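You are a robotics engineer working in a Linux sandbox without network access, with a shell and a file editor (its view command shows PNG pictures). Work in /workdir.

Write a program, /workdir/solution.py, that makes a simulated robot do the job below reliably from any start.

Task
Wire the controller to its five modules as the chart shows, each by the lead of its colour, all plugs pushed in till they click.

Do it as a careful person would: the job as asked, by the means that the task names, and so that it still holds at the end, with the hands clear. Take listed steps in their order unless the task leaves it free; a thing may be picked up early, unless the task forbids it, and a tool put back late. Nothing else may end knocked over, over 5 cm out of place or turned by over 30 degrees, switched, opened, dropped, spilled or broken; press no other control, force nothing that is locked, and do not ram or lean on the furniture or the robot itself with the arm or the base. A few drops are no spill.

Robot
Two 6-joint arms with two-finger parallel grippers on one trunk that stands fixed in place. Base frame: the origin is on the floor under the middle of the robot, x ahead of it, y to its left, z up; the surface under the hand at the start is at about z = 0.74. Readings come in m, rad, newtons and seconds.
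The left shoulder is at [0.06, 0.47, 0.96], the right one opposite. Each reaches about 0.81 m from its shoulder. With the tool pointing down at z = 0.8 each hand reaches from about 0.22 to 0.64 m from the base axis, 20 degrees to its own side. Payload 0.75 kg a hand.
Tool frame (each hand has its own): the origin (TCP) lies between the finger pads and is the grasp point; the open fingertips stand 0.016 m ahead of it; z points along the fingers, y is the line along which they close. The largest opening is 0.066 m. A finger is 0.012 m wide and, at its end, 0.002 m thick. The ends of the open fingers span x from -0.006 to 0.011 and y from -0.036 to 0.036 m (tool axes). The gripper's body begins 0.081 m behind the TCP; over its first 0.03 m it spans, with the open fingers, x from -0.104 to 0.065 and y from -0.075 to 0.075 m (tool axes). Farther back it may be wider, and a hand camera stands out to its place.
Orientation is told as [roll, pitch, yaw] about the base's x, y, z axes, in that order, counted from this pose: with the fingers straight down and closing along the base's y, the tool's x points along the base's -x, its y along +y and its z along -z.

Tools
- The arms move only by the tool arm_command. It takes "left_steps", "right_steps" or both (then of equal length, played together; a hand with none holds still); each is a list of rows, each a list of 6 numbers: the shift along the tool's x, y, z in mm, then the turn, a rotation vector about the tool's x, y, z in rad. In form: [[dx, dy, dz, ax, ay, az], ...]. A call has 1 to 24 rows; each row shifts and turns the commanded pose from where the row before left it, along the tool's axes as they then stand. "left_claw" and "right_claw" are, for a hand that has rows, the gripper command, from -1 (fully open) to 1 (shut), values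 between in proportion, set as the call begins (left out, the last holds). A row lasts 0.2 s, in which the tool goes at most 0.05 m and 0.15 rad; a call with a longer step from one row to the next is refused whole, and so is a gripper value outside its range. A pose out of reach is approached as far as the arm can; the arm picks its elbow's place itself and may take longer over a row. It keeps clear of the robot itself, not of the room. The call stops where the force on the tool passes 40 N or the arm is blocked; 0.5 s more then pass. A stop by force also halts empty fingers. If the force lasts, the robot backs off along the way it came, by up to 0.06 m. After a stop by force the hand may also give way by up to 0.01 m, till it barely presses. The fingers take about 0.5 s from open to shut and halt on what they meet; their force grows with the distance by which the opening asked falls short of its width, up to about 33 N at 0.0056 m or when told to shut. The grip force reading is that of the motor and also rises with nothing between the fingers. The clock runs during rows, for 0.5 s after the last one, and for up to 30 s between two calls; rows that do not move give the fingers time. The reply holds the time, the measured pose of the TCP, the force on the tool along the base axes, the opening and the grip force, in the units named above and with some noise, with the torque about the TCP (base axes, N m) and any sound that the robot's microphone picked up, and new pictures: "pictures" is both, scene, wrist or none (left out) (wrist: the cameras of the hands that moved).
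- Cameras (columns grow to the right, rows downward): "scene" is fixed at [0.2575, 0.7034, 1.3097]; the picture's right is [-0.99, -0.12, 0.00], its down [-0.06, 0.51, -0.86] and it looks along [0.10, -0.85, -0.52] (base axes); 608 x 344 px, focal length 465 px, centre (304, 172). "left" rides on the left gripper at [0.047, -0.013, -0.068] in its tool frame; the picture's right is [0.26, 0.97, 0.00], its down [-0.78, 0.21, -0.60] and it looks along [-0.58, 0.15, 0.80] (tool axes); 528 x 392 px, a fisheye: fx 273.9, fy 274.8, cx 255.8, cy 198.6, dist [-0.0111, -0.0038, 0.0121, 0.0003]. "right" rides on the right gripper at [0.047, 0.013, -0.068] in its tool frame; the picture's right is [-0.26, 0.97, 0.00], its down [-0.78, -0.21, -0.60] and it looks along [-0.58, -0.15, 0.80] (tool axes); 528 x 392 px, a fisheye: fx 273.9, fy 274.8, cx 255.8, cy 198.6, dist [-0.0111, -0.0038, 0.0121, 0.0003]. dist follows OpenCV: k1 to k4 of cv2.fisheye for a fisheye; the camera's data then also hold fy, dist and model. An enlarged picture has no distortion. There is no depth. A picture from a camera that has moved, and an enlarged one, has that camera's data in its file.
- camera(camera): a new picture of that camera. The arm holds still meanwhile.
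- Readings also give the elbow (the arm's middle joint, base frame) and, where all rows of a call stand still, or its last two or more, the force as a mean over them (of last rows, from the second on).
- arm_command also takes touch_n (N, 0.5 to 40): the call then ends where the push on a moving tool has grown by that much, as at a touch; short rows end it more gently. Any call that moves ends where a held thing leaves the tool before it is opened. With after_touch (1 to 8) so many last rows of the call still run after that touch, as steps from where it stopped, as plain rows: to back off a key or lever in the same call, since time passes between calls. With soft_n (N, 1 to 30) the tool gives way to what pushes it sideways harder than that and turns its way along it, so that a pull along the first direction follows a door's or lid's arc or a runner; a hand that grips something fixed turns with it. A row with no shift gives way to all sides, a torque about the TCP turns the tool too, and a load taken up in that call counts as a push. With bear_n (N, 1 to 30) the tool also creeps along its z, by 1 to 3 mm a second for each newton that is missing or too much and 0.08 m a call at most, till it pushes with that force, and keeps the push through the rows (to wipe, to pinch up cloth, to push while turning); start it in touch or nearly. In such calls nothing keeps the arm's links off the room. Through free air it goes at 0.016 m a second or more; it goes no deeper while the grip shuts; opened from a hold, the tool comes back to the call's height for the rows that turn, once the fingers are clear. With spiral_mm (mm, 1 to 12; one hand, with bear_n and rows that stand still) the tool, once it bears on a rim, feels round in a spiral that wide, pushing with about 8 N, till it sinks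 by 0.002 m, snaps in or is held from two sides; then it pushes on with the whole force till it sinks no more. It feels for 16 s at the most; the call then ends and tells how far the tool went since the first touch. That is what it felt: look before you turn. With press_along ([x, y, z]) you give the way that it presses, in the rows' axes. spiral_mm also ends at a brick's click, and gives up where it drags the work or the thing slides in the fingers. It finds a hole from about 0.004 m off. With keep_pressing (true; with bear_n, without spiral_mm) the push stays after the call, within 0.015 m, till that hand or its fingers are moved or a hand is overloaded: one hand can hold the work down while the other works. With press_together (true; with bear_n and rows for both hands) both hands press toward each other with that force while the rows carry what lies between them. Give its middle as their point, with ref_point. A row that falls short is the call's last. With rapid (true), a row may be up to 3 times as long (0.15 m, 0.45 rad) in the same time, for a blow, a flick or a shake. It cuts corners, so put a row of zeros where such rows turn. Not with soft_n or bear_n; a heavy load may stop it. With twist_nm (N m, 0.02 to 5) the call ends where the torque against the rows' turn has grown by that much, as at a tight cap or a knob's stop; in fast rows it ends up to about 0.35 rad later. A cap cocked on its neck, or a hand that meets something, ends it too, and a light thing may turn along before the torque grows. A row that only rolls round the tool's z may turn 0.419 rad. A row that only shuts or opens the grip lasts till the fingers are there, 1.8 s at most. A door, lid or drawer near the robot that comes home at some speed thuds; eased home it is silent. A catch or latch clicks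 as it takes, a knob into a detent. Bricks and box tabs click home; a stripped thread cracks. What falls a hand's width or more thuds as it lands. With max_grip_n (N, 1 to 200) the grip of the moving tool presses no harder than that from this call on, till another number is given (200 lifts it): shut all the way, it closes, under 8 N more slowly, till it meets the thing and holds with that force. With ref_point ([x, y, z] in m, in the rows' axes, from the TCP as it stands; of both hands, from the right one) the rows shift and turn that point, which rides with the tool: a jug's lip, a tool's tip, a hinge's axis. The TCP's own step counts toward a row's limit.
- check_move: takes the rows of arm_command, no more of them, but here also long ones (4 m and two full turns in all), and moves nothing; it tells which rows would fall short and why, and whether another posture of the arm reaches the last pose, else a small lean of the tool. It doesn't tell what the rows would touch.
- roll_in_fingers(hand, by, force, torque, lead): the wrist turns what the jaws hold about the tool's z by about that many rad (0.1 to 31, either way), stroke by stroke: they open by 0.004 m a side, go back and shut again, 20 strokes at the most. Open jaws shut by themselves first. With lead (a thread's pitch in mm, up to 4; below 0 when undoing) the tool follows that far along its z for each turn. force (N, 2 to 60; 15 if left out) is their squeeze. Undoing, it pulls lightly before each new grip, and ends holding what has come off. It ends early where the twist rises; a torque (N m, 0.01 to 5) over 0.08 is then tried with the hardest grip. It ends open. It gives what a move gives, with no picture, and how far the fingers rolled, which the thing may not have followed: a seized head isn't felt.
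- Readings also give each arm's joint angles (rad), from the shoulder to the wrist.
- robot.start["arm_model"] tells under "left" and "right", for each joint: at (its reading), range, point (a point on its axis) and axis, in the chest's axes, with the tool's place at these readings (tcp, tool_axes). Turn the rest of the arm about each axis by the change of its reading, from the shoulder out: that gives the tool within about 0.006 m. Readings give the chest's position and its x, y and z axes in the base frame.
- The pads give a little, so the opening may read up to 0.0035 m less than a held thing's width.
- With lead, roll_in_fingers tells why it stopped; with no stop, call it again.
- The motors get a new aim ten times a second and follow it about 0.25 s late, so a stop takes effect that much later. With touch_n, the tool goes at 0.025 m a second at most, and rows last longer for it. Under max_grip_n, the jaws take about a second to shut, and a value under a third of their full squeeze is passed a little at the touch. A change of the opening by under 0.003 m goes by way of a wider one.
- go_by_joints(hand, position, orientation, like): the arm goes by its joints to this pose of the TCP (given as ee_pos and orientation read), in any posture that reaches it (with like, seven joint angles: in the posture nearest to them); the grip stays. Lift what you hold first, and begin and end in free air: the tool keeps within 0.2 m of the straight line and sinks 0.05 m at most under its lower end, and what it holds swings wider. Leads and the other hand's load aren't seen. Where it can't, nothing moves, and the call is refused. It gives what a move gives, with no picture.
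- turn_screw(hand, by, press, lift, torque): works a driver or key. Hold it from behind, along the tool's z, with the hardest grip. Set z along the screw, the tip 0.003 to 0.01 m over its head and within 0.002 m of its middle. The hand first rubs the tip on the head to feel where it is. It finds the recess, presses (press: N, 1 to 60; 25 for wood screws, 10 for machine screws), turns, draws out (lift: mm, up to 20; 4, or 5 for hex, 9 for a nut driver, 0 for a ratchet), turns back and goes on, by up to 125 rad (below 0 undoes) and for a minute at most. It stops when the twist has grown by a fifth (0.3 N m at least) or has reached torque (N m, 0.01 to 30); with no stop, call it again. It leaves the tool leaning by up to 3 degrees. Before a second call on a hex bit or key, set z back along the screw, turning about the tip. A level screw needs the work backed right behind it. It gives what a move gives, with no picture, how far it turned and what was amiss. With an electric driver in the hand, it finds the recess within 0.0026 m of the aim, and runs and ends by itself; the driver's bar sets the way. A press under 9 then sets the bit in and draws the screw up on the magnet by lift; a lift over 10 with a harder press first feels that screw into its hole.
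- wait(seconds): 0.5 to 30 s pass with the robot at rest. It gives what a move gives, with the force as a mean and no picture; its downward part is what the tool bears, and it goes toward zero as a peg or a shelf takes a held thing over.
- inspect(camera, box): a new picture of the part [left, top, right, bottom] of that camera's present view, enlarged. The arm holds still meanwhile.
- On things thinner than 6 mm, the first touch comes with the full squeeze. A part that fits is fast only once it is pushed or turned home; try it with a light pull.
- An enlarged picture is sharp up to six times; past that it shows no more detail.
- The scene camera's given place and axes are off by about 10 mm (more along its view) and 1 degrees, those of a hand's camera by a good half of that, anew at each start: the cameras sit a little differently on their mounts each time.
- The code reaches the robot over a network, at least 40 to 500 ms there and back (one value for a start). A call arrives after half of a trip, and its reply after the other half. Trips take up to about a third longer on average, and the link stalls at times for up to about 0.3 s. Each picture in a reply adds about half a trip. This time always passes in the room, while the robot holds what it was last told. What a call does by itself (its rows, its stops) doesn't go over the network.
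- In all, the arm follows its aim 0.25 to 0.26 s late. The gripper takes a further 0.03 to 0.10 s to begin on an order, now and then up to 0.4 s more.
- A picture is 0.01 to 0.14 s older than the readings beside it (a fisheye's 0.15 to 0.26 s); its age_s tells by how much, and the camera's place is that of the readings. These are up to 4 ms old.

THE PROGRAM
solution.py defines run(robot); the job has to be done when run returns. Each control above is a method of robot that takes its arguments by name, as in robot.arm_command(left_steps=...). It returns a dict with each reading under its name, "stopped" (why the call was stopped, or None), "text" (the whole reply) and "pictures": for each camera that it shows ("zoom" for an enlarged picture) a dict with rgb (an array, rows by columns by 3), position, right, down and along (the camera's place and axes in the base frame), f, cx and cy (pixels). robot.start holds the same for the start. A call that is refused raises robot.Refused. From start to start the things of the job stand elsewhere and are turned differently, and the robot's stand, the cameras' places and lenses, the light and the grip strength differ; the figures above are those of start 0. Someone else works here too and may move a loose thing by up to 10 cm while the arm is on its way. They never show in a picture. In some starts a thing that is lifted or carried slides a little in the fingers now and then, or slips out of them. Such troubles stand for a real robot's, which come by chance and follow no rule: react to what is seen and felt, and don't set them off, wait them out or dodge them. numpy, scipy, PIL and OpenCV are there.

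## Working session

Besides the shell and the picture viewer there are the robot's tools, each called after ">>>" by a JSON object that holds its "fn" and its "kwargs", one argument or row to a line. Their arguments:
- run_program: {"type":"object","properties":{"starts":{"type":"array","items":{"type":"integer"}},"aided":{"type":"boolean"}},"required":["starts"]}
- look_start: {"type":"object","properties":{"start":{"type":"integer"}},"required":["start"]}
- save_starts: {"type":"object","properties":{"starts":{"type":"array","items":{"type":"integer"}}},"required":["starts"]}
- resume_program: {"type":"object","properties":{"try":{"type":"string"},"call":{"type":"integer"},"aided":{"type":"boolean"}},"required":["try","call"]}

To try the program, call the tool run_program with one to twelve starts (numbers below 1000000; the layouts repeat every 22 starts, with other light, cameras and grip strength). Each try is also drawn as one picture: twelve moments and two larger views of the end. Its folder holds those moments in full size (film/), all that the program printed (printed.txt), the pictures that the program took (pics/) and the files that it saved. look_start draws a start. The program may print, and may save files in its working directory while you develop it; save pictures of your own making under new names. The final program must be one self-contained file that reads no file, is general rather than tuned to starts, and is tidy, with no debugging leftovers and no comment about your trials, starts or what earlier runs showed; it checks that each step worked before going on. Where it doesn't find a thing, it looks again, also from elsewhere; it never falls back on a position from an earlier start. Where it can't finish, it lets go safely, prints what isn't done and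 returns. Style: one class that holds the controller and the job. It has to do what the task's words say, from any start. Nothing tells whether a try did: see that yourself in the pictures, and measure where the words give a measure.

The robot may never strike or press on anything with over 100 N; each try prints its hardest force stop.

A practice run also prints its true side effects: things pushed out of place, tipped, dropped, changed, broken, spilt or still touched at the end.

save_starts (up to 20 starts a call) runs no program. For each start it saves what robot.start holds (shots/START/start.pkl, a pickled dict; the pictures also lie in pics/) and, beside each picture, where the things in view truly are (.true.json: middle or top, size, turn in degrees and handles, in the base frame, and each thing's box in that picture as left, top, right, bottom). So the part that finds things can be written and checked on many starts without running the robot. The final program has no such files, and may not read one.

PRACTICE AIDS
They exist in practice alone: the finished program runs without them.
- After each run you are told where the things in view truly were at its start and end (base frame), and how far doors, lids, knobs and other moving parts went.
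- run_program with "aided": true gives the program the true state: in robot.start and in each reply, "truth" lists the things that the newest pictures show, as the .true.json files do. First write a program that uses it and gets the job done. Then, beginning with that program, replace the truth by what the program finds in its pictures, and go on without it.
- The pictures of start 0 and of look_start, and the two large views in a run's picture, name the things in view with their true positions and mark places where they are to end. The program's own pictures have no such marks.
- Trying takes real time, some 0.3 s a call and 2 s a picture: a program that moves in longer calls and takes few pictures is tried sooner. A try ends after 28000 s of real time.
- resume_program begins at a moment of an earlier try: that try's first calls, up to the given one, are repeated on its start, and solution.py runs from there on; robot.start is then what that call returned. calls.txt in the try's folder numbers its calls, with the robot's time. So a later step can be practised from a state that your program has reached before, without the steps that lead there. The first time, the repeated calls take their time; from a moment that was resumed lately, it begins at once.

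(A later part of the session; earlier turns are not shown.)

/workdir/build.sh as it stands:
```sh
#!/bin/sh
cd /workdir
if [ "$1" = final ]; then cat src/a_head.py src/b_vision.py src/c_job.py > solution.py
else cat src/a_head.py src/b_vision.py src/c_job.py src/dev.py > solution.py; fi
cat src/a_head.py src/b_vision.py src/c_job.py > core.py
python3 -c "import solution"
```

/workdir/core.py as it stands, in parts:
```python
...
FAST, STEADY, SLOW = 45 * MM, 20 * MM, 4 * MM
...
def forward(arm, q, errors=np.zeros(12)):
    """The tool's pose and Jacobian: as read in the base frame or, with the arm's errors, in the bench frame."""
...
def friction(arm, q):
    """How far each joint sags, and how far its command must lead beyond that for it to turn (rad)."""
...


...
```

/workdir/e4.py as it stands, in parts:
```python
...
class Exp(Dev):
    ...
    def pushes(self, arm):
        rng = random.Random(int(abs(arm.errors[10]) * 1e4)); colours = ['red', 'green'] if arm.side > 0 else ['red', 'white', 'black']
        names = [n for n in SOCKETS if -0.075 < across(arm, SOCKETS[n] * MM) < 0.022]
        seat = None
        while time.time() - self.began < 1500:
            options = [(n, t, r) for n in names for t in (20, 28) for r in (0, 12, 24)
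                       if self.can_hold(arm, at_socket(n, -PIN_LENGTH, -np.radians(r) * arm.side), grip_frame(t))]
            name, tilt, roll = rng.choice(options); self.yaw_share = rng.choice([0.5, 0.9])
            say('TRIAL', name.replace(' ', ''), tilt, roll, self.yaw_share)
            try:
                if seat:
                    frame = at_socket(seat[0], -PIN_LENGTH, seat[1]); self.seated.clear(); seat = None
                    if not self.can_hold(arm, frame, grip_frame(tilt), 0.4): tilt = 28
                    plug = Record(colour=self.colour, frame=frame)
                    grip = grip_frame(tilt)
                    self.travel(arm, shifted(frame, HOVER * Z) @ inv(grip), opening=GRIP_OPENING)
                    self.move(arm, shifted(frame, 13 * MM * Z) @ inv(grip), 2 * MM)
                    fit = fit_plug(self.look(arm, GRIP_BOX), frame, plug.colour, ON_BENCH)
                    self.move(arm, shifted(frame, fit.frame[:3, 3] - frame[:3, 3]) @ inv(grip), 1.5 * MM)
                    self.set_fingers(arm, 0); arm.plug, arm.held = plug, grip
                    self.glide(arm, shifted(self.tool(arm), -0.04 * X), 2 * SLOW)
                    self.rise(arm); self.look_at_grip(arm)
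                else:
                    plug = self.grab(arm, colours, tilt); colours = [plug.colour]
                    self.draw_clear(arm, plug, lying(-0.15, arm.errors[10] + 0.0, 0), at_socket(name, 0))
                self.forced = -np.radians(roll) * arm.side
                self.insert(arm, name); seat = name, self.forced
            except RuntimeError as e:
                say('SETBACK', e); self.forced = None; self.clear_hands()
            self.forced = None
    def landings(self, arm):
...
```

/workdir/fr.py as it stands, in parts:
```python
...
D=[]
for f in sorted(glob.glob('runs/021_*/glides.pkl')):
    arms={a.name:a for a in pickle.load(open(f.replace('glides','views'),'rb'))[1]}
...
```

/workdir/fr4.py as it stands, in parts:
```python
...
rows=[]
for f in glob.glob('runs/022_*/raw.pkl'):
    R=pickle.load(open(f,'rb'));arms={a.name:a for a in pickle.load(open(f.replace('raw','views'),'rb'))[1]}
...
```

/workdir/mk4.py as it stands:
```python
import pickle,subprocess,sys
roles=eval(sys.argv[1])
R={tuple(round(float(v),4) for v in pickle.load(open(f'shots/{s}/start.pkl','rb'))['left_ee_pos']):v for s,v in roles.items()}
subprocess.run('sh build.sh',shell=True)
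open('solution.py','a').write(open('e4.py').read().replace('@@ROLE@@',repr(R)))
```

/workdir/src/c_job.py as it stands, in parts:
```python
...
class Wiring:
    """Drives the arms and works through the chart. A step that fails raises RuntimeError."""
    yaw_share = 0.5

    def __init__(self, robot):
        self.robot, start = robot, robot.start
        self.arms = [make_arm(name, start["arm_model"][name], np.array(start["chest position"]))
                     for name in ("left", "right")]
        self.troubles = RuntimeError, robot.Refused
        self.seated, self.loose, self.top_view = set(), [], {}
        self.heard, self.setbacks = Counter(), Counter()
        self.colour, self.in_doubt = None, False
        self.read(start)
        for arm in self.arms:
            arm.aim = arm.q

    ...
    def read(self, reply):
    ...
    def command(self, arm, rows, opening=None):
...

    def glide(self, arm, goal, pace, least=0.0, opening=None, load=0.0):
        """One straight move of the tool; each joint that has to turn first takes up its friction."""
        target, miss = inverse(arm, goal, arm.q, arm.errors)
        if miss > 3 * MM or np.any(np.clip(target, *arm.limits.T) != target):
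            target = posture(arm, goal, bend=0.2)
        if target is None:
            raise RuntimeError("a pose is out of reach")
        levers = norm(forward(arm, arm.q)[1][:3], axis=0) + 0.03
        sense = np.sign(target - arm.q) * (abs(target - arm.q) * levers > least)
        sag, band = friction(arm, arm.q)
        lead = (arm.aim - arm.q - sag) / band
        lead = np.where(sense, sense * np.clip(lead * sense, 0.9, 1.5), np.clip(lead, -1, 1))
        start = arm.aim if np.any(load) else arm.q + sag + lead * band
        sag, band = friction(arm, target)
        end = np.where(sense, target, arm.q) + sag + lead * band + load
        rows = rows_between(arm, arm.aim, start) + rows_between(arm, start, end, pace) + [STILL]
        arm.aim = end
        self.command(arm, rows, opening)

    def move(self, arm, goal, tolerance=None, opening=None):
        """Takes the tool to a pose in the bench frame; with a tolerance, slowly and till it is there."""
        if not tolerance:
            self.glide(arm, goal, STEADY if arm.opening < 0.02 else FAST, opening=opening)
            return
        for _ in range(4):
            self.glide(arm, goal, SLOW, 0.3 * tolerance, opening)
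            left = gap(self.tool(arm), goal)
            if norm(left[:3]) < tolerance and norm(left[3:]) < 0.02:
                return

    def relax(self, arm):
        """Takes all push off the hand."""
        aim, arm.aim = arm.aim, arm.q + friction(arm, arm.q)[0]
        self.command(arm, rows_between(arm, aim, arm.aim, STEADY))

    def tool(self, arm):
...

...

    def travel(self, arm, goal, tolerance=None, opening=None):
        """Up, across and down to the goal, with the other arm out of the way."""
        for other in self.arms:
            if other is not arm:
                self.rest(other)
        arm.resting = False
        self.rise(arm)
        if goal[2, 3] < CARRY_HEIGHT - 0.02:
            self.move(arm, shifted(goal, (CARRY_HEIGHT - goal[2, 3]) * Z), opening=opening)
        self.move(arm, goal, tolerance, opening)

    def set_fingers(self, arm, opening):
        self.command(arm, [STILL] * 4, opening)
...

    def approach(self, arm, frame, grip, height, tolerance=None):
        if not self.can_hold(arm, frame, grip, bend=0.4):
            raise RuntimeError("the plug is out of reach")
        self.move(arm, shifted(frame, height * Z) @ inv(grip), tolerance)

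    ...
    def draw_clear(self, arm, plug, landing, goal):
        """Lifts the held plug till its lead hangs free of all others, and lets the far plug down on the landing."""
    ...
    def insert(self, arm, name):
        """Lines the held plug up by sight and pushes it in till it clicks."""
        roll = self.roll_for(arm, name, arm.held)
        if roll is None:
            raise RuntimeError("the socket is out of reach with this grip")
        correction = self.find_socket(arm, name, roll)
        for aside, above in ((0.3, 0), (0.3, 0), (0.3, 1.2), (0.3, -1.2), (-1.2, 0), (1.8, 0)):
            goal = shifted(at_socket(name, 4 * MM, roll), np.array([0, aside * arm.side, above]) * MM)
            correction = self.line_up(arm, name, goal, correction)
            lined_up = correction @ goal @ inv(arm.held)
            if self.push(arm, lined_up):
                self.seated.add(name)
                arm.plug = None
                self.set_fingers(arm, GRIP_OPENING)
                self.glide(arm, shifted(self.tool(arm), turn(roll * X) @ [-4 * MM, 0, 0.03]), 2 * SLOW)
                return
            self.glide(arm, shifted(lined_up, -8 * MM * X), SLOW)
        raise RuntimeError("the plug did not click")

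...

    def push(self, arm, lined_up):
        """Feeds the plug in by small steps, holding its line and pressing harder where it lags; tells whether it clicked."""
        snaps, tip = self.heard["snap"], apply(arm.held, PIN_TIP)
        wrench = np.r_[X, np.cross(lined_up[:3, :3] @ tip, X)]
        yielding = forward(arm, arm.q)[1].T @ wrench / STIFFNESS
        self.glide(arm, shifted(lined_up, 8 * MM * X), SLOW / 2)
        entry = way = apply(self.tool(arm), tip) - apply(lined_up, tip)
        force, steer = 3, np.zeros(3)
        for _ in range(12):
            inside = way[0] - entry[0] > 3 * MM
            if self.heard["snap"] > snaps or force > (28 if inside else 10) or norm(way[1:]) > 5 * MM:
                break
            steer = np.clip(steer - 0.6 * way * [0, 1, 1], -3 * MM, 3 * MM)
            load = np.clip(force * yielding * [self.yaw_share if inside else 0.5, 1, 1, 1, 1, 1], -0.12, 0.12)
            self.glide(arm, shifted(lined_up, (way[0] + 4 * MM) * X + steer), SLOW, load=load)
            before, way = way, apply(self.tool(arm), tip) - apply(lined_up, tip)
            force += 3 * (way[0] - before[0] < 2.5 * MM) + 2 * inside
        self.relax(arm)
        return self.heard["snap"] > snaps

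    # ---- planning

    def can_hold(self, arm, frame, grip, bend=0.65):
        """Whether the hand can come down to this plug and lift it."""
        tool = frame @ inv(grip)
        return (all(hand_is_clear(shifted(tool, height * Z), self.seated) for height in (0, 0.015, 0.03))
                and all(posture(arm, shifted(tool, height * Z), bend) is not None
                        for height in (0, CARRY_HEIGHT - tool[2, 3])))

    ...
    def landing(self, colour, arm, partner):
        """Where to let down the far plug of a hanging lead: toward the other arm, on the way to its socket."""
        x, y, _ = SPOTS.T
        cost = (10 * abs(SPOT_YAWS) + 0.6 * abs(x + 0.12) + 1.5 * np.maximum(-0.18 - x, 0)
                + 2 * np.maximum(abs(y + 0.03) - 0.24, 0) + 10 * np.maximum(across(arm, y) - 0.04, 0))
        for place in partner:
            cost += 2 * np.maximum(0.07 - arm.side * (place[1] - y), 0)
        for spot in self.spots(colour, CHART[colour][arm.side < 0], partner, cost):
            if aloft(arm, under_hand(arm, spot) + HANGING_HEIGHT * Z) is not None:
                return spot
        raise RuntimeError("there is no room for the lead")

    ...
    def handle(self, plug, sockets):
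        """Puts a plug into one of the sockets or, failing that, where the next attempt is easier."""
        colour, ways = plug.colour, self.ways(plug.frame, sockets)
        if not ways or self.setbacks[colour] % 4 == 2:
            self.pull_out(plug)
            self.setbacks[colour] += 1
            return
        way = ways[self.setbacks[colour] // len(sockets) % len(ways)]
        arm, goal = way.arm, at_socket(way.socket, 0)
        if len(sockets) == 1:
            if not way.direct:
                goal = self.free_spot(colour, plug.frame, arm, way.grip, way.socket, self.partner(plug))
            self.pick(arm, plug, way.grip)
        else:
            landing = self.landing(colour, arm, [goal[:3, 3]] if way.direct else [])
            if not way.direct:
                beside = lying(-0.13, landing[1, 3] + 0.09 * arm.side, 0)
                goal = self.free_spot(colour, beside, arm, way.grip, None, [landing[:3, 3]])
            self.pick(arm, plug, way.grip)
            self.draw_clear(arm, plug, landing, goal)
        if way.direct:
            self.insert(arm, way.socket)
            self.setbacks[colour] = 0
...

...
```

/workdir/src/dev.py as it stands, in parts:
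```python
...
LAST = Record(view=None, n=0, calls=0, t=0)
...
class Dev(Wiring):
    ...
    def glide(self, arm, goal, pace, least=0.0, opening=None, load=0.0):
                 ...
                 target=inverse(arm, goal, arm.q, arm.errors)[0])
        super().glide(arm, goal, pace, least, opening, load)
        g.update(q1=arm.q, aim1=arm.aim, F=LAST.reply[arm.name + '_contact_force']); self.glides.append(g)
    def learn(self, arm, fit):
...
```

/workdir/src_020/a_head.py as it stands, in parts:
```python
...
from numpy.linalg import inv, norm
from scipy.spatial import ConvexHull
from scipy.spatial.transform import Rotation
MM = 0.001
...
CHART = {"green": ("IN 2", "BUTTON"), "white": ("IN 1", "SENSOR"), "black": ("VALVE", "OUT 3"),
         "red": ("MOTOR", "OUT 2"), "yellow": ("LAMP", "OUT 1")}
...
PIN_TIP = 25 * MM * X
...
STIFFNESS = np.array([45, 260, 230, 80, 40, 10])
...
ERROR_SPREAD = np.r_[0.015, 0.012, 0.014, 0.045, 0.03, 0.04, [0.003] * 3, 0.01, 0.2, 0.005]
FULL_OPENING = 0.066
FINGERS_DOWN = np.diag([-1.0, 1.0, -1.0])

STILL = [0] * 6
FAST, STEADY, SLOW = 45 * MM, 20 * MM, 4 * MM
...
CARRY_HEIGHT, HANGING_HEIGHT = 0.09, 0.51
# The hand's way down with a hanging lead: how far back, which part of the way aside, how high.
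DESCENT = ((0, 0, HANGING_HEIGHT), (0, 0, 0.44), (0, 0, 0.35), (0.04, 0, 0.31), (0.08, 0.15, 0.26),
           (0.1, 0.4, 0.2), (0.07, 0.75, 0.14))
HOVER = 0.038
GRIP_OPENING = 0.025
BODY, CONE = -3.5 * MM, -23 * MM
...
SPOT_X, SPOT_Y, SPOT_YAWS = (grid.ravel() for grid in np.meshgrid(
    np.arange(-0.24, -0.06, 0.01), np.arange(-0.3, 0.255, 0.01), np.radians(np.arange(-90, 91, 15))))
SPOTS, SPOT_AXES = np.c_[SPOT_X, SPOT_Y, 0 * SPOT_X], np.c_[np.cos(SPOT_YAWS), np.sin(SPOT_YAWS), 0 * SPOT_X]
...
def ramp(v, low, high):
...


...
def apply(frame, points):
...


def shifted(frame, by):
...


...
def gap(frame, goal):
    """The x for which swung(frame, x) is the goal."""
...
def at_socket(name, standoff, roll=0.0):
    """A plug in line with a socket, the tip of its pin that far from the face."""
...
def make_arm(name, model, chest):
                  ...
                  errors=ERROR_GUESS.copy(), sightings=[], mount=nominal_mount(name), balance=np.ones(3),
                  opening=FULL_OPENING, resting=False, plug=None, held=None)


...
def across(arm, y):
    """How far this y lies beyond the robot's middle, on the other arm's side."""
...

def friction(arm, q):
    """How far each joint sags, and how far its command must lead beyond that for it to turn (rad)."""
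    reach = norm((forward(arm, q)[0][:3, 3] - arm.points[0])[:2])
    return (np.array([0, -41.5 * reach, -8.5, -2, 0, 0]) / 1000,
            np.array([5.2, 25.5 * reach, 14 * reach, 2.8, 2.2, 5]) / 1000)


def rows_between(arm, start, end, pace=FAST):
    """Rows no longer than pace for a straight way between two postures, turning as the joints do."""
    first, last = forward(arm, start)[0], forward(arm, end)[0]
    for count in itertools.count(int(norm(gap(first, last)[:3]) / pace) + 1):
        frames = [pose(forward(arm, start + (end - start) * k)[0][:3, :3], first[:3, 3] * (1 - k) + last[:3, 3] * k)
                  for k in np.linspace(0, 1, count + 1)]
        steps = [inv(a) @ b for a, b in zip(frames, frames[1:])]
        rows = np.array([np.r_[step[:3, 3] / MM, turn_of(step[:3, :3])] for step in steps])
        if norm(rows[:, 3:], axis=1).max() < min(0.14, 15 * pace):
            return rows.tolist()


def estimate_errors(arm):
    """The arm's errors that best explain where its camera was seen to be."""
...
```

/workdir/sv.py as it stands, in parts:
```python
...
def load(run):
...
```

```bash
cd /workdir; cat > fr6.py <<'E'
import pickle,glob,numpy as np
from core import *
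np.set_printoptions(precision=2,suppress=True,linewidth=190)
for f in glob.glob('runs/022_*/raw.pkl'):
  R=pickle.load(open(f,'rb'));arms={a.name:a for a in pickle.load(open(f.replace('raw','views'),'rb'))[1]}
  for h in arms:
   for tag in ('fine0','fine1'):
    a=arms[h];S=[r for r in R if r['hand']==h and r['tag']==tag];res=[];C=[]
    for p,r in zip(S,S[1:]):
        sag,band=friction(a,r['q']);dq=r['q']-p['q'];lead=r['aim']-r['q']-sag
        if np.all(abs(dq[:3])>0.0025):
            e=lead-np.sign(dq)*band*[0.9,0.9,0.9,.5,.5,.5];res.append(e);C.append(forward(a,r['q'])[1]@e)
    res=np.array(res)*1000;C=np.array(C)*1000
    print(h,tag,len(res),'joint',res.mean(0),res.std(0),'cart',C.mean(0),C.std(0),'corr j2 j4',np.corrcoef(res.T)[2,4].round(2),'j0 j3',np.corrcoef(res.T)[0,3].round(2))
E
python3 fr6.py
```

```text
left fine0 25 joint [ 0.09  0.63 -0.42  0.75 -3.97  1.36] [1.51 2.45 5.47 3.55 5.16 4.79] cart [ 0.3  -0.79  0.03 -3.95 -1.32  0.56] [0.78 0.65 0.79 2.61 3.28 3.28] corr j2 j4 -0.84 j0 j3 -0.64
left fine1 20 joint [-0.36  2.48 -3.3   3.33 -1.01 -3.66] [1.32 2.3  3.44 2.11 3.31 3.52] cart [ 0.59 -0.86 -0.26 -2.1   0.53 -1.58] [0.52 0.7  0.76 1.76 1.95 3.04] corr j2 j4 -0.87 j0 j3 -0.14
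right fine0 21 joint [-1.42  0.78 -1.18  0.41 -2.85 -1.72] [1.55 3.49 6.53 3.15 6.43 3.6 ] cart [ 1.02  0.12  0.14  2.18 -1.9   0.62] [0.69 0.69 0.71 3.67 2.38 2.78] corr j2 j4 -0.92 j0 j3 -0.64
right fine1 22 joint [-0.65  2.31 -5.46  1.93  3.33 -2.34] [1.37 2.17 3.78 3.17 4.5  4.92] cart [ 0.89  0.41  0.35 -0.05  0.65 -0.48] [0.54 0.57 0.7  2.79 2.38 3.3 ] corr j2 j4 -0.81 j0 j3 -0.65
left fine0 29 joint [-0.14  1.37 -3.32  3.19 -0.88 -0.76] [1.4  1.93 4.06 2.96 4.07 4.05] cart [ 0.28 -0.98  0.33 -3.84  0.44  0.3 ] [0.7  0.7  0.72 2.85 2.36 3.47] corr j2 j4 -0.84 j0 j3 -0.36
left fine1 20 joint [ 1.44  1.19 -0.54  2.67 -0.73  0.9 ] [1.83 2.1  3.21 4.18 3.88 4.3 ] cart [-0.51 -0.98 -0.49 -2.22  1.48  0.59] [0.71 0.56 0.57 2.51 2.41 2.58] corr j2 j4 -0.68 j0 j3 -0.57
right fine0 19 joint [ 0.13  0.04  1.42  0.1  -5.38 -1.07] [2.03 2.34 3.73 4.27 3.77 5.73] cart [ 0.19  0.62 -0.16  2.83 -2.23  2.23] [0.61 0.84 0.89 3.2  2.79 3.17] corr j2 j4 -0.69 j0 j3 -0.83
right fine1 25 joint [ 2.07  2.29 -0.03 -3.88 -2.77  3.89] [2.18 2.9  4.47 3.92 3.95 5.56] cart [-0.01  0.82 -0.83 -0.54 -2.03  1.29] [0.8  0.86 0.47 2.86 2.47 2.8 ] corr j2 j4 -0.91 j0 j3 -0.5
```

```bash
cd /workdir; cat > fr7.py <<'E'
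import pickle,glob,sys,numpy as np,os
from core import *
np.set_printoptions(precision=2,suppress=True,linewidth=190)
if not os.path.exists('tmp/gl2.pkl'):
  D=[]
  for f in sorted(glob.glob('runs/021_*/glides.pkl')):
    arms={a.name:a for a in pickle.load(open(f.replace('glides','views'),'rb'))[1]}
    G=pickle.load(open(f,'rb'))
    for g in G:
        a=arms[g['hand']];g['sag'],g['band']=friction(a,g['q1']);g['J']=forward(a,g['q1'])[1];g['run']=f[14:-11]
        g['lead']=g['aim1']-g['q1']-g['sag'];g['dq']=g['q1']-g['q0'];g['z']=forward(a,g['q1'],a.errors)[0][2,3]
    D.append(G)
  pickle.dump(D,open('tmp/gl2.pkl','wb'))
D=pickle.load(open('tmp/gl2.pkl','rb'))
N=np.r_[[0.7e-3]*3,[2.8e-3]*3]
def evaluate(kind,keep=0.9,sb=0.4,sw=0.15,kw=0.99,fast=False,w0=0.85,sc=0.8e-3):
    E=[]
    for G in D:
        if G[0]['run']=='8': continue
        S={}
        for p,g in zip(G,G[1:]):
            s=np.sign(g['dq']);free=not g['push'] and g['z']>0.025;slow=g['pace']<=SLOW
            x,P=S.get(g['hand'],(np.zeros(12),None))
            Ji=inv(g['J']);band=g['band']
            P0=np.zeros((12,12));P0[:6,:6]=np.diag((sb*band*[1,.3,.3,1,1,1])**2)+Ji@np.diag((N/0.7e-3*sc)**2)@Ji.T;P0[6:,6:]=np.eye(6)*sw**2
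            k=np.r_[[keep]*6,[kw]*6]
            P=P0 if P is None else P*np.outer(k,k)+P0*(1-np.outer(k,k));x=x*k
            H=np.c_[np.eye(6),np.diag(s*band)];base=s*band*w0*[1,1,1,.6,.6,.6]
            if kind=='now': pred=s*np.clip((g['aim0']-g['q0']-g['sag'])/band*s,.9,1.5)*band
            elif kind=='fixed': pred=base
            else: pred=base+H@x
            moved=abs(g['dq'])>0.002
            if free and slow and moved[:3].all() and g['held']: E.append(g['J']@(g['lead']-pred))
            if free and (slow or fast):
                R=Ji@np.diag(N**2)@Ji.T*(1 if slow else 4)+np.diag((band*np.where(moved,0.05,1.0))**2)
                K=P@H.T@inv(H@P@H.T+R);x=x+K@np.clip(g['lead']-base-H@x,-.02,.02);P=P-K@H@P
            S[g['hand']]=x,P
    E=np.array(E)*1000
    return len(E),np.sqrt((np.clip(E,-4,4)**2).mean(0))[:3],np.mean(norm(E[:,1:3],axis=1)<1.5).round(2)
print('now',*evaluate('now'))
for w0 in (0.75,0.85,0.95): print('fixed',w0,*evaluate('fixed',w0=w0))
for keep in (0.8,0.95,0.99):
  for fast in (False,True): print('kal',keep,fast,*evaluate('k',keep,fast=fast))
E
OMP_NUM_THREADS=1 python3 fr7.py
```

```text
now 185 [1.24 1.37 1.57] 0.46
fixed 0.75 185 [1.63 1.48 1.76] 0.39
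fixed 0.85 185 [1.47 1.4  1.37] 0.54
fixed 0.95 185 [1.35 1.35 1.28] 0.52
kal 0.8 False 185 [1.24 0.98 1.15] 0.75
kal 0.8 True 185 [1.12 0.94 1.07] 0.77
kal 0.95 False 185 [1.14 0.87 1.15] 0.79
kal 0.95 True 185 [0.98 0.84 1.01] 0.84
kal 0.99 False 185 [1.08 0.86 1.22] 0.76
kal 0.99 True 185 [0.96 0.83 1.04] 0.84
```

```bash
cd /workdir; sed -i '/^print(.now/,$d' fr7.py; cat > fr8.py <<'E'
from fr7 import *
def ev2(gain=0.3,w=(.9,.9,.85,.6,.6,.6),fast=True,only=False,clip=0.012,gf=1):
    E=[];w=np.array(w)
    for G in D:
        if G[0]['run']=='8': continue
        S={}
        for p,g in zip(G,G[1:]):
            s=np.sign(g['dq']);free=not g['push'] and g['z']>0.025;slow=g['pace']<=SLOW
            x=S.get(g['hand'],np.zeros(6));base=s*g['band']*w;pred=base+x
            moved=abs(g['dq'])>0.002
            if free and slow and moved[:3].all() and g['held']: E.append(g['J']@(g['lead']-pred))
            if free and (slow or fast) and (moved[:3].all() or not only):
                x=x+gain*(1 if slow else gf)*np.clip(g['lead']-pred,-clip,clip)
            S[g['hand']]=x
    E=np.array(E)*1000
    return len(E),np.sqrt((np.clip(E,-4,4)**2).mean(0))[:3],np.mean(norm(E[:,1:3],axis=1)<1.5).round(2)
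for gain in (0.15,0.3,0.5):
    for only in (False,True): print('ema',gain,only,*ev2(gain,only=only))
print('slow only',*ev2(0.3,fast=False))
for w in ((1,.9,.85,.6,.6,.6),(1.1,.9,.85,.6,.6,.6),(1,.95,.85,.6,.6,.6),(1,.85,.85,.6,.6,.6),(1,.9,1,.6,.6,.6),(1,.9,.7,.6,.6,.6),(1,.9,.85,1,1,1),(1,.9,.85,.2,.2,.2)): print(w,*ev2(0.3,w))
print('kal nobands',*evaluate('k',0.97,fast=True,sw=0.001,w0=0.92))
print('kal',*evaluate('k',0.97,fast=True,w0=0.92))
E
OMP_NUM_THREADS=1 python3 fr8.py
```

```text
ema 0.15 False 185 [1.14 1.   1.18] 0.7
ema 0.15 True 185 [0.99 1.   1.08] 0.75
ema 0.3 False 185 [1.22 1.1  1.24] 0.64
ema 0.3 True 185 [0.96 0.95 1.06] 0.75
ema 0.5 False 185 [1.41 1.3  1.33] 0.59
ema 0.5 True 185 [0.98 0.96 1.08] 0.74
slow only 185 [1.43 1.27 1.5 ] 0.53
(1, 0.9, 0.85, 0.6, 0.6, 0.6) 185 [1.14 1.04 1.24] 0.63
(1.1, 0.9, 0.85, 0.6, 0.6, 0.6) 185 [1.1  1.03 1.24] 0.68
(1, 0.95, 0.85, 0.6, 0.6, 0.6) 185 [1.16 1.02 1.29] 0.67
(1, 0.85, 0.85, 0.6, 0.6, 0.6) 185 [1.12 1.07 1.36] 0.59
(1, 0.9, 1, 0.6, 0.6, 0.6) 185 [1.12 1.2  1.4 ] 0.57
(1, 0.9, 0.7, 0.6, 0.6, 0.6) 185 [1.23 1.   1.28] 0.61
(1, 0.9, 0.85, 1, 1, 1) 185 [1.19 1.05 1.24] 0.66
(1, 0.9, 0.85, 0.2, 0.2, 0.2) 185 [1.11 1.05 1.24] 0.64
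kal nobands 185 [0.89 1.   1.1 ] 0.76
kal 185 [0.93 0.83 1.01] 0.85
```

```bash
cd /workdir; cat > fr9.py <<'E'
from fr7 import *
def ev3(qn=0.06,qb=(0.1,0,0,0,0,0),qw=0.02,w0=(1,.92,.85,.6,.6,.6),kf=4,clip=.02,p0=20,keep=1,stuck=1.0,mode='cmd',r0=0.05):
    E=[];w0=np.array(w0);W=[]
    for G in D:
        if G[0]['run']=='8': continue
        S={}
        for p,g in zip(G,G[1:]):
            J,band=g['J'],g['band'];d=g['target']-g['q0']
            s=np.sign(d)*(abs(d)*(norm(J[:3],axis=0)+0.03)>g['least']) if mode=='cmd' else np.sign(g['dq'])*(abs(g['dq'])>0.002)
            free=not g['push'] and g['z']>0.025;slow=g['pace']<=SLOW
            if not free: continue
            noise=inv(J)*N@(inv(J)*N).T
            Q=np.zeros((12,12));Q[:6,:6]=qn*noise+np.diag((band*qb)**2);Q[6:,6:]=np.eye(6)*qw**2
            x,P=S.get(g['hand'],(np.zeros(12),p0*Q));P=P+Q;x=x*keep
            moved=abs(g['dq'])>0.002
            if slow and moved[:3].all() and g['held']: s1=np.sign(g['dq']);E.append(J@(g['lead']-s1*band*(w0+x[6:])-x[:6]))
            H=np.c_[np.eye(6),np.diag(s*band)]
            R=noise*(1 if slow else kf)+np.diag((band*np.where(s!=0,r0,stuck))**2)
            K=P@H.T@inv(H@P@H.T+R);x=x+K@np.clip(g['lead']-s*band*w0-H@x,-clip,clip);P=P-K@H@P
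            S[g['hand']]=x,P
        W+=[x for x,P in S.values()]
    E=np.array(E)*1000
    return len(E),np.sqrt((np.clip(E,-4,4)**2).mean(0))[:3],np.mean(norm(E[:,1:3],axis=1)<1.5).round(2),np.mean(W,0)[6:]+w0,np.std(W,0)[6:]
if __name__=='__main__':
  for kw in ({},dict(mode='mv'),dict(kf=1),dict(kf=2),dict(qn=0.02),dict(qn=0.15),dict(qb=0),dict(qb=0.05),dict(qb=0.1),dict(qw=0.01),dict(qw=0.04),dict(keep=0.98),dict(r0=0.15),dict(r0=0.3),dict(clip=0.01),dict(clip=1)): print(kw,*ev3(**kw))
E
OMP_NUM_THREADS=1 python3 fr9.py
```

```text
{} 185 [0.87 0.8  1.03] 0.85 [0.92 0.9  0.92 0.75 0.56 0.77] [0.22 0.13 0.33 0.31 0.26 0.2 ]
{'mode': 'mv'} 185 [0.9  0.82 1.04] 0.87 [0.87 0.86 0.95 0.65 0.48 0.66] [0.13 0.06 0.42 0.34 0.31 0.1 ]
{'kf': 1} 185 [0.9  0.82 1.  ] 0.85 [0.88 0.92 0.98 0.77 0.58 0.82] [0.36 0.28 0.39 0.31 0.23 0.24]
{'kf': 2} 185 [0.88 0.8  1.01] 0.85 [0.9  0.91 0.94 0.76 0.57 0.79] [0.29 0.2  0.35 0.31 0.24 0.21]
{'qn': 0.02} 185 [0.88 0.81 1.07] 0.82 [0.93 0.9  0.92 0.76 0.56 0.78] [0.25 0.13 0.31 0.34 0.25 0.2 ]
{'qn': 0.15} 185 [0.88 0.79 1.  ] 0.87 [0.91 0.9  0.92 0.73 0.56 0.77] [0.2  0.14 0.33 0.28 0.25 0.2 ]
{'qb': 0} 185 [0.85 0.8  1.03] 0.85 [0.93 0.9  0.92 0.75 0.57 0.78] [0.24 0.13 0.33 0.32 0.28 0.2 ]
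{'qb': 0.05} 185 [0.82 0.78 1.01] 0.85 [0.93 0.88 0.93 0.75 0.58 0.78] [0.24 0.06 0.32 0.31 0.25 0.2 ]
{'qb': 0.1} 185 [0.81 0.75 1.03] 0.83 [0.92 0.87 0.92 0.75 0.58 0.78] [0.22 0.06 0.28 0.3  0.2  0.2 ]
{'qw': 0.01} 185 [0.86 0.79 1.01] 0.82 [0.92 0.89 0.89 0.71 0.56 0.74] [0.14 0.04 0.25 0.23 0.18 0.17]
{'qw': 0.04} 185 [0.9  0.82 1.08] 0.83 [0.92 0.94 0.98 0.79 0.58 0.83] [0.5  0.35 0.42 0.44 0.31 0.25]
{'keep': 0.98} 185 [0.87 0.79 1.02] 0.85 [0.95 0.9  0.9  0.65 0.59 0.69] [0.24 0.11 0.18 0.13 0.07 0.07]
{'r0': 0.15} 185 [0.87 0.8  1.04] 0.85 [0.92 0.89 0.92 0.75 0.58 0.78] [0.21 0.08 0.24 0.28 0.19 0.2 ]
{'r0': 0.3} 185 [0.87 0.81 1.08] 0.83 [0.92 0.88 0.92 0.75 0.6  0.78] [0.19 0.05 0.16 0.28 0.13 0.21]
{'clip': 0.01} 185 [0.88 0.8  1.05] 0.82 [0.88 0.9  0.89 0.72 0.58 0.78] [0.15 0.06 0.25 0.24 0.2  0.19]
{'clip': 1} 185 [0.87 0.79 1.04] 0.85 [1.04 0.74 0.71 1.19 0.4  0.88] [0.68 0.47 0.67 2.1  0.4  0.61]
```

```bash
cd /workdir; cp -r src src_021; python3 - <<'E'
import re
a=open('src/a_head.py').read()
old=a[a.index('def friction(arm, q):'):a.index('def rows_between')]
new='''def friction(arm, q):
    """How far each joint sags, and how far its command must lead beyond that for it to turn (rad)."""
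    reach = norm((forward(arm, q)[0][:3, 3] - arm.points[0])[:2])
    return (np.array([0, -41.5 * reach, -8.5, -2, 0, 0]) / 1000 + arm.lag[:6],
            np.array([5.0, 23 * reach, 12.5 * reach, 2, 1.3, 3.7]) / 1000 + arm.lag[6:])


def refine_friction(arm, sense):
    """One Kalman step on sag and friction, after a free move in which the joints turned in this sense."""
    sag, band = friction(arm, arm.q)
    scatter = np.linalg.pinv(forward(arm, arm.q)[1], 0.005) * AIM_SCATTER
    noise = scatter @ scatter.T + np.diag(0.25 * band) ** 2
    covariance = arm.lag_covariance + block_diag(0.1 * noise, np.diag(0.015 * band) ** 2)
    effect = np.c_[np.eye(6), np.diag(sense)]
    gain = covariance @ effect.T @ inv(effect @ covariance @ effect.T + noise + np.diag(band * (sense == 0)) ** 2)
    arm.lag = 0.985 * arm.lag + gain @ np.clip(arm.aim - arm.q - sag - sense * band, -0.015, 0.015)
    arm.lag_covariance = covariance - gain @ effect @ covariance


'''
a=a.replace(old,new)
a=a.replace("from scipy.spatial import ConvexHull","from scipy.linalg import block_diag\nfrom scipy.spatial import ConvexHull")
a=a.replace("FULL_OPENING = 0.066\n","AIM_SCATTER = np.repeat([0.7 * MM, 0.003], 3)\nFULL_OPENING = 0.066\n")
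a=a.replace("""                  opening=FULL_OPENING, resting""","""                  lag=np.zeros(12), lag_covariance=np.eye(12) * 1e-6, opening=FULL_OPENING, resting""")
open('src/a_head.py','w').write(a)
c=open('src/c_job.py').read()
c=c.replace("    yaw_share = 0.5\n","")
old=c[c.index("        sag, band = friction(arm, arm.q)\n        lead ="):c.index("    def relax")]
new='''        sag, band = friction(arm, arm.q)
        start = arm.aim if np.any(load) else arm.q + sag + sense * band
        sag, band = friction(arm, target)
        end = np.where(sense, target, arm.q) + sag + sense * band + load
        rows = rows_between(arm, arm.aim, start) + rows_between(arm, start, end, pace) + [STILL]
        arm.aim = end
        self.command(arm, rows, opening)
        return sense

    def move(self, arm, goal, tolerance=0.0, opening=None):
        """Takes the tool to a pose in the bench frame; with a tolerance, slowly and till it is there."""
        pace = SLOW if tolerance else STEADY if arm.opening < 0.02 else FAST
        for _ in range(4 if tolerance else 1):
            sense = self.glide(arm, goal, pace, 0.3 * tolerance, opening)
            if goal[2, 3] > 0.025:
                refine_friction(arm, sense)
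            left = gap(self.tool(arm), goal)
            if norm(left[:3]) < tolerance and norm(left[3:]) < 0.02:
                return

'''
c=c.replace(old,new)
c=c.replace("def travel(self, arm, goal, tolerance=None, opening=None):","def travel(self, arm, goal, opening=None):").replace("        self.move(arm, goal, tolerance, opening)\n\n    def set_fingers","        self.move(arm, goal, opening=opening)\n\n    def set_fingers")
c=c.replace("def approach(self, arm, frame, grip, height, tolerance=None)","def approach(self, arm, frame, grip, height, tolerance=0.0)")
old=c[c.index("    def push(self"):c.index("    # ---- planning")]
new='''    def push(self, arm, lined_up):
        """Feeds the plug in along its line, pressing harder only while it goes deeper; tells whether it clicked."""
        snaps, tip, steer = self.heard["snap"], apply(arm.held, PIN_TIP), np.zeros(3)
        wrench = np.r_[X, np.cross(lined_up[:3, :3] @ tip, X)]
        yielding = forward(arm, arm.q)[1].T @ wrench / STIFFNESS * [0.6, 1, 1, 1, 1, 1]
        self.glide(arm, shifted(lined_up, (STANDOFF + 4 * MM) * X), SLOW / 2)
        for force, depth in PUSHES:
            way = apply(self.tool(arm), tip) - apply(lined_up, tip)
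            if self.heard["snap"] > snaps or way[0] < STANDOFF + depth * MM or norm(way[1:]) > 5 * MM:
                break
            steer = np.clip(steer - 0.6 * way * [0, 1, 1], -3 * MM, 3 * MM)
            goal = shifted(lined_up, (way[0] + 4 * MM) * X + steer)
            self.glide(arm, goal, SLOW, load=np.clip(force * yielding, -0.12, 0.12))
        self.relax(arm)
        return self.heard["snap"] > snaps

'''
c=c.replace(old,new)
c=c.replace("goal = shifted(at_socket(name, 4 * MM, roll), np.array","goal = shifted(at_socket(name, STANDOFF, roll), np.array")
open('src/c_job.py','w').write(c)
a=open('src/a_head.py').read()
a=a.replace("HOVER = 0.038\n","HOVER, STANDOFF = 0.038, 4 * MM\n# The steps of a push: the force in N, and how many mm the pin has to be in before that force is used.\nPUSHES = ((3, -4), (6, -2), (9, -1), (13, 1), (16, 2.5), (19, 3), (22, 3.5), (25, 4), (28, 4))\n")
open('src/a_head.py','w').write(a)
d=open('src/dev.py').read()
d=d.replace("def move(self, arm, goal, tolerance=None, opening=None)","def move(self, arm, goal, tolerance=0.0, opening=None)")
d=d.replace("        super().glide(arm, goal, pace, least, opening, load)\n        g.update(q1=arm.q, aim1=arm.aim, F=LAST.reply[arm.name + '_contact_force']); self.glides.append(g)","        s = super().glide(arm, goal, pace, least, opening, load)\n        g.update(q1=arm.q, aim1=arm.aim, F=LAST.reply[arm.name + '_contact_force'], lag=arm.lag, left=gap(self.tool(arm), goal)); self.glides.append(g)\n        return s")
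open('src/dev.py','w').write(d)
E
grep -n "travel(" src/c_job.py | grep -v "opening=\|def " ; sh build.sh
```

```text
311:        self.travel(arm, (above if self.can_hold(arm, above, arm.held, 0.3) else shifted(spot, 0.07 * Z)) @ inv(arm.held))
341:        self.travel(arm, shifted(at_socket(name, 0.02, roll), -3 * MM * arm.side * Y) @ inv(arm.held))
```

```bash
cd /workdir; python3 - <<'E'
a=open('src/a_head.py').read()
old=a[a.index("DESCENT = "):a.index("HOVER, STANDOFF")]
a=a.replace(old,"DESCENT = ((0, 0, HANGING_HEIGHT), (0, 0, 0.41), (0.1, 0, 0.37), (0.2, 0, 0.29), (0.26, 0.1, 0.2), (0.18, 0.7, 0.14))\n")
open('src/a_head.py','w').write(a)
c=open('src/c_job.py').read()
c=c.replace("""        cost = (10 * abs(SPOT_YAWS) + 0.6 * abs(x + 0.12) + 1.5 * np.maximum(-0.18 - x, 0)
                + 2 * np.maximum(abs(y + 0.03) - 0.24, 0) + 10 * np.maximum(across(arm, y) - 0.04, 0))
""","""        cost = (10 * abs(SPOT_YAWS) + 0.6 * abs(x + 0.13) + 10 * np.maximum(x + 0.125, 0) + 1.5 * np.maximum(-0.18 - x, 0)
                + 2 * np.maximum(abs(y + 0.03) - 0.24, 0) + 10 * np.maximum(across(arm, y) - 0.035, 0))
        for earlier in self.landings[colour]:
            cost += 0.1 * ramp(norm(SPOTS - earlier[:3, 3], axis=1), 0.05, 0)
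""")
c=c.replace("            self.draw_clear(arm, plug, landing, goal)\n","            self.landings[colour].append(landing)\n            self.draw_clear(arm, plug, landing, goal)\n")
c=c.replace("        self.heard, self.setbacks = Counter(), Counter()\n","        self.heard, self.setbacks = Counter(), Counter()\n        self.landings = {colour: [] for colour in CHART}\n")
open('src/c_job.py','w').write(c)
e=open('e4.py').read()
e=e.replace("self.yaw_share = rng.choice([0.5, 0.9])","self.yaw_share = rng.choice([0.6, 0.6])").replace("< 1500","< 1200")
open('e4.py','w').write(e)
E
grep -h "^ROLE" runs/021_start1/solution.py | cut -c1-600; for s in 1 2 7 8 12 13; do grep -m1 "pick" runs/021_start$s/log.txt; done; cat t29.py
```

```text
ROLE = {(0.4394, 0.3974, 1.05): ('pushes', 1), (0.3124, 0.1662, 1.0882): ('pushes', 0), (0.3455, 0.0731, 1.0262): ('pushes', 0), (0.3317, 0.1214, 0.9845): ('pushes', 1), (0.3303, 0.1262, 0.9847): ('pushes', 1), (0.2673, 0.1126, 1.0765): ('pushes', 0), (0.341, 0.0924, 1.012): ('landings', 1), (0.3114, 0.1678, 1.0637): ('landings', 0), (0.3406, 0.0925, 1.0189): ('landings', 0), (0.4259, 0.3833, 1.0852): ('landings', 1)}
[26 46s v11]   pick right 28
[24 41s v10]   pick left 20
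[24 34s v10]   pick right 28
[24 39s v10]   pick left 28
[24 45s v10]   pick right 28
[24 36s v10]   pick left 28
# offline planning test on the true layouts
import pickle,numpy as np,time,sys
from core import *
from multiprocessing import Pool
L=pickle.load(open('tmp/layouts.pkl','rb'))
FIX={20:0.14,21:0.09,17:-0.01}
class R:
    class Refused(Exception): pass
def go(s):
    y0,T=L[s]
    y0=FIX.get(s,y0);r=R();r.start=pickle.load(open(f'shots/{s}/start.pkl','rb'));w=Wiring(r)
    for a in w.arms: a.errors[9:]=[-0.523,-y0,-0.74]
    w.loose=[Record(colour=t['name'].split()[0],frame=lying(t['centre'][0]-0.523,t['centre'][1]-y0,np.radians(t['yaw']+90)),score=1) for t in T if 'plug' in t['name']]
    w.top_view={n:np.full(CELLS.shape[:2],float(n=='bench')) for n in ['bench',*CHART]}
    out=[];t0=time.time();b=lambda f:f'({f[0,3]*1000:.0f},{f[1,3]*1000:.0f}'+(f',{np.degrees(np.arctan2(f[1,0],f[0,0])):.0f})' if abs(f[1,0])>0.01 else ')')
    def pick(arm,plug,grip): arm.plug=plug;w.tilt=round(np.degrees(np.arcsin(grip[2,0])));arm.held=grip
    def insert(arm,name): w.seated.add(name);w.loose=[p for p in w.loose if p is not arm.plug];r=round(abs(np.degrees(w.roll_for(arm,name,arm.held)))) if w.seated.discard(name) is None else 0;w.seated.add(name);out.append(name.replace(' ','')[:4]+('' if w.tilt==20 else f'/{w.tilt}')+(f'r{r}' if r else ''))
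    def lay(arm,spot): out.append(f'{arm.plug.colour[0]}>{b(spot)}');arm.plug.frame=spot
    def pull(plug): out.append('PULL'+plug.colour[0]+b(plug.frame));plug.frame=shifted(plug.frame,-0.05*plug.frame[:3,0])
    def clear(arm,plug,landing,goal):
        Wiring.draw_clear(w,arm,plug,landing,goal)
        for p in w.loose:
            if p.colour==plug.colour and p is not plug: p.frame=landing
        out.append(f'|{plug.colour[0]}{arm.name[0]}^{b(landing)}')
    w.move=lambda *a: None; w.draw_clear=clear; w.survey=lambda: None
    w.pick,w.insert,w.lay_down,w.pull_out=pick,insert,lay,pull
    try:
        for _ in range(25):
            if len(w.seated)==10: break
            w.advance()
    except RuntimeError as e: out.append(str(e))
    return f"{s} {y0} {' '.join(out)} {time.time()-t0:.0f}s"
if __name__=='__main__':
    for l in Pool(4).imap(go,L): print(l)
```

```bash
cd /workdir; sh build.sh; OMP_NUM_THREADS=1 python3 t29.py; python3 mk4.py "{1:('pushes',1),2:('pushes',0),7:('pushes',1),8:('pushes',0),12:('pushes',1),13:('pushes',0)}"
```

```text
0 0.04 |wr^(-180,-60) w>(-140,-190,-15) |wl^(-210,0) SENS IN1 |br^(-170,-80) VALV OUT3r12 |rl^(-130,-70) OUT2r24 MOTO |yl^(-130,-70) OUT1r12 LAMP |gl^(-130,40) BUTT IN2 6s
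1 0.14 |gl^(-130,60) BUTT IN2 |wl^(-130,80) SENS IN1 |br^(-130,-110) VALVr24 OUT3r12 |rl^(-130,-170) OUT2 MOTO |yl^(-130,-170) y>(-130,-80) |yl^(-180,-170) OUT1 LAMP 6s
2 0.09 |wl^(-170,-10) SENS IN1 |br^(-170,-70) VALVr12 OUT3r24 |rl^(-130,-120) OUT2r12 MOTO |yl^(-130,-120) OUT1 LAMP |gl^(-130,40) BUTT IN2 6s
3 -0.01 |wr^(-230,40) w>(-120,-100) |wl^(-180,80) SENS IN1 |br^(-130,-100) VALV OUT3 |rr^(-130,-40) MOTO OUT2r12 |yl^(-130,-20) OUT1r24 LAMP |gl^(-130,40) BUTT IN2r12 6s
4 0.04 |gl^(-130,70) BUTT IN2 |wr^(-200,-10) w>(-130,-120) |wl^(-130,80) SENS IN1 |br^(-180,-90) VALV OUT3r12 |rl^(-130,-70) OUT2r24 MOTO |yl^(-130,-70) OUT1r12 LAMP 6s
5 0.09 |wl^(-160,80) SENS IN1 |br^(-150,-80) VALVr12 OUT3r24 |rl^(-130,-120) OUT2r12 MOTO |yl^(-130,-120) OUT1 LAMP |gl^(-130,40) BUTT IN2 5s
6 0.09 |wl^(-130,-50) SENS IN1 |bl^(-130,-120) OUT3r24 VALVr12 |rl^(-130,-120) OUT2r12 MOTO |yl^(-130,-120) OUT1 LAMP |gl^(-130,40) BUTT IN2 5s
7 0.04 |gl^(-130,40) BUTT IN2 |wr^(-180,-10) w>(-130,-130) |wl^(-130,80) SENS IN1 |br^(-180,-50) VALV OUT3r12 |rl^(-130,-70) OUT2r24 MOTO |yl^(-130,-70) OUT1r12 LAMP 6s
8 -0.01 |wr^(-160,-10) w>(-130,-100) |wl^(-180,-10) SENS IN1 |br^(-140,-80) VALV OUT3 |rr^(-130,-40) MOTO OUT2r12 |yl^(-130,-20) OUT1r24 LAMP |gl^(-130,40) BUTT IN2r12 6s
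9 0.09 |wl^(-150,80) SENS IN1 |br^(-150,-80) VALVr12 OUT3r24 |rl^(-130,-120) OUT2r12 MOTO |yl^(-130,-120) OUT1 LAMP |gl^(-130,40) BUTT IN2 6s
10 -0.01 |gl^(-130,40) BUTT IN2r12 |wr^(-130,40) w>(-150,-50) |wl^(-160,80) SENS IN1 |br^(-140,-80) VALV OUT3 |rr^(-130,-40) MOTO OUT2r12 |yl^(-130,-20) OUT1r12 LAMP 6s
11 0.04 |gl^(-130,60) BUTT IN2 |wr^(-220,-30) w>(-130,-120) |wl^(-130,80) SENS IN1 |br^(-130,-110) VALV OUT3r12 |rl^(-130,-70) OUT2r24 MOTO |yl^(-130,-70) OUT1r12 LAMP 6s
12 -0.01 |wr^(-160,0) w>(-130,-110,-15) |wl^(-180,-20) SENS IN1 |br^(-150,-80) VALV OUT3 |rr^(-130,-40) MOTO OUT2r12 |yl^(-130,-20) OUT1r24 LAMP |gl^(-130,40) BUTT IN2r12 6s
13 0.04 |gl^(-130,40) BUTT IN2 |wr^(-170,-10) w>(-130,-120) |wl^(-130,80) SENS IN1 |br^(-160,-80) VALV OUT3r12 |rl^(-130,-70) OUT2r24 MOTO |yl^(-130,-70) OUT1r12 LAMP 6s
14 0.09 |gl^(-150,40) BUTT IN2 |wl^(-130,80) SENS IN1 |br^(-130,-80) VALVr12 OUT3r24 |rl^(-130,-120) OUT2r12 MOTO |yl^(-130,-120) OUT1/16 LAMP 6s
15 0.09 |gl^(-130,60) BUTT IN2 |wl^(-130,80) SENS/28 IN1 |br^(-190,-80) VALVr12 OUT3r24 |rl^(-130,-120) OUT2r12 MOTO |yl^(-130,-120) OUT1 LAMP 6s
16 0.14 |gl^(-130,40) BUTT IN2 |wl^(-130,80) SENS IN1 |br^(-170,-130) VALVr24 OUT3r12 |rl^(-130,-170) OUT2 MOTO |yl^(-130,-170) OUT1 LAMP 6s
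17 -0.01 |gl^(-130,80) BUTT IN2r12 |wr^(-210,40) w>(-130,-90,-15) |wl^(-130,80) SENS IN1 |br^(-130,-90) VALV OUT3 |rr^(-130,-40) MOTO OUT2r12 |yl^(-130,-20) OUT1r12 LAMP 7s
18 0.09 |gl^(-130,50) BUTT IN2 |wl^(-130,80) SENS IN1 |br^(-160,-80) VALVr12 OUT3r24 |rl^(-130,-120) OUT2r12 MOTO |yl^(-130,-120) OUT1/16 LAMP 6s
19 -0.01 |wr^(-210,40) w>(-140,-100,-15) |wl^(-200,-20) SENS IN1 |br^(-130,-100) VALV OUT3 |rr^(-130,-40) MOTO OUT2r12 |yl^(-130,-20) OUT1r24 LAMP |gl^(-130,40) BUTT IN2r12 6s
20 0.14 |wl^(-220,80) SENS IN1 |rl^(-130,-170) OUT2 MOTO |br^(-130,-110) VALVr24 OUT3r12 |yl^(-130,-170) OUT1/16 LAMP |gl^(-130,40) BUTT IN2 4s
21 0.09 |gl^(-130,70) BUTT IN2 |wl^(-130,80) SENS IN1 |br^(-130,-90) VALVr12 OUT3r24 |rl^(-130,-120) OUT2r12 MOTO |yl^(-130,-120) OUT1 LAMP 3s
```

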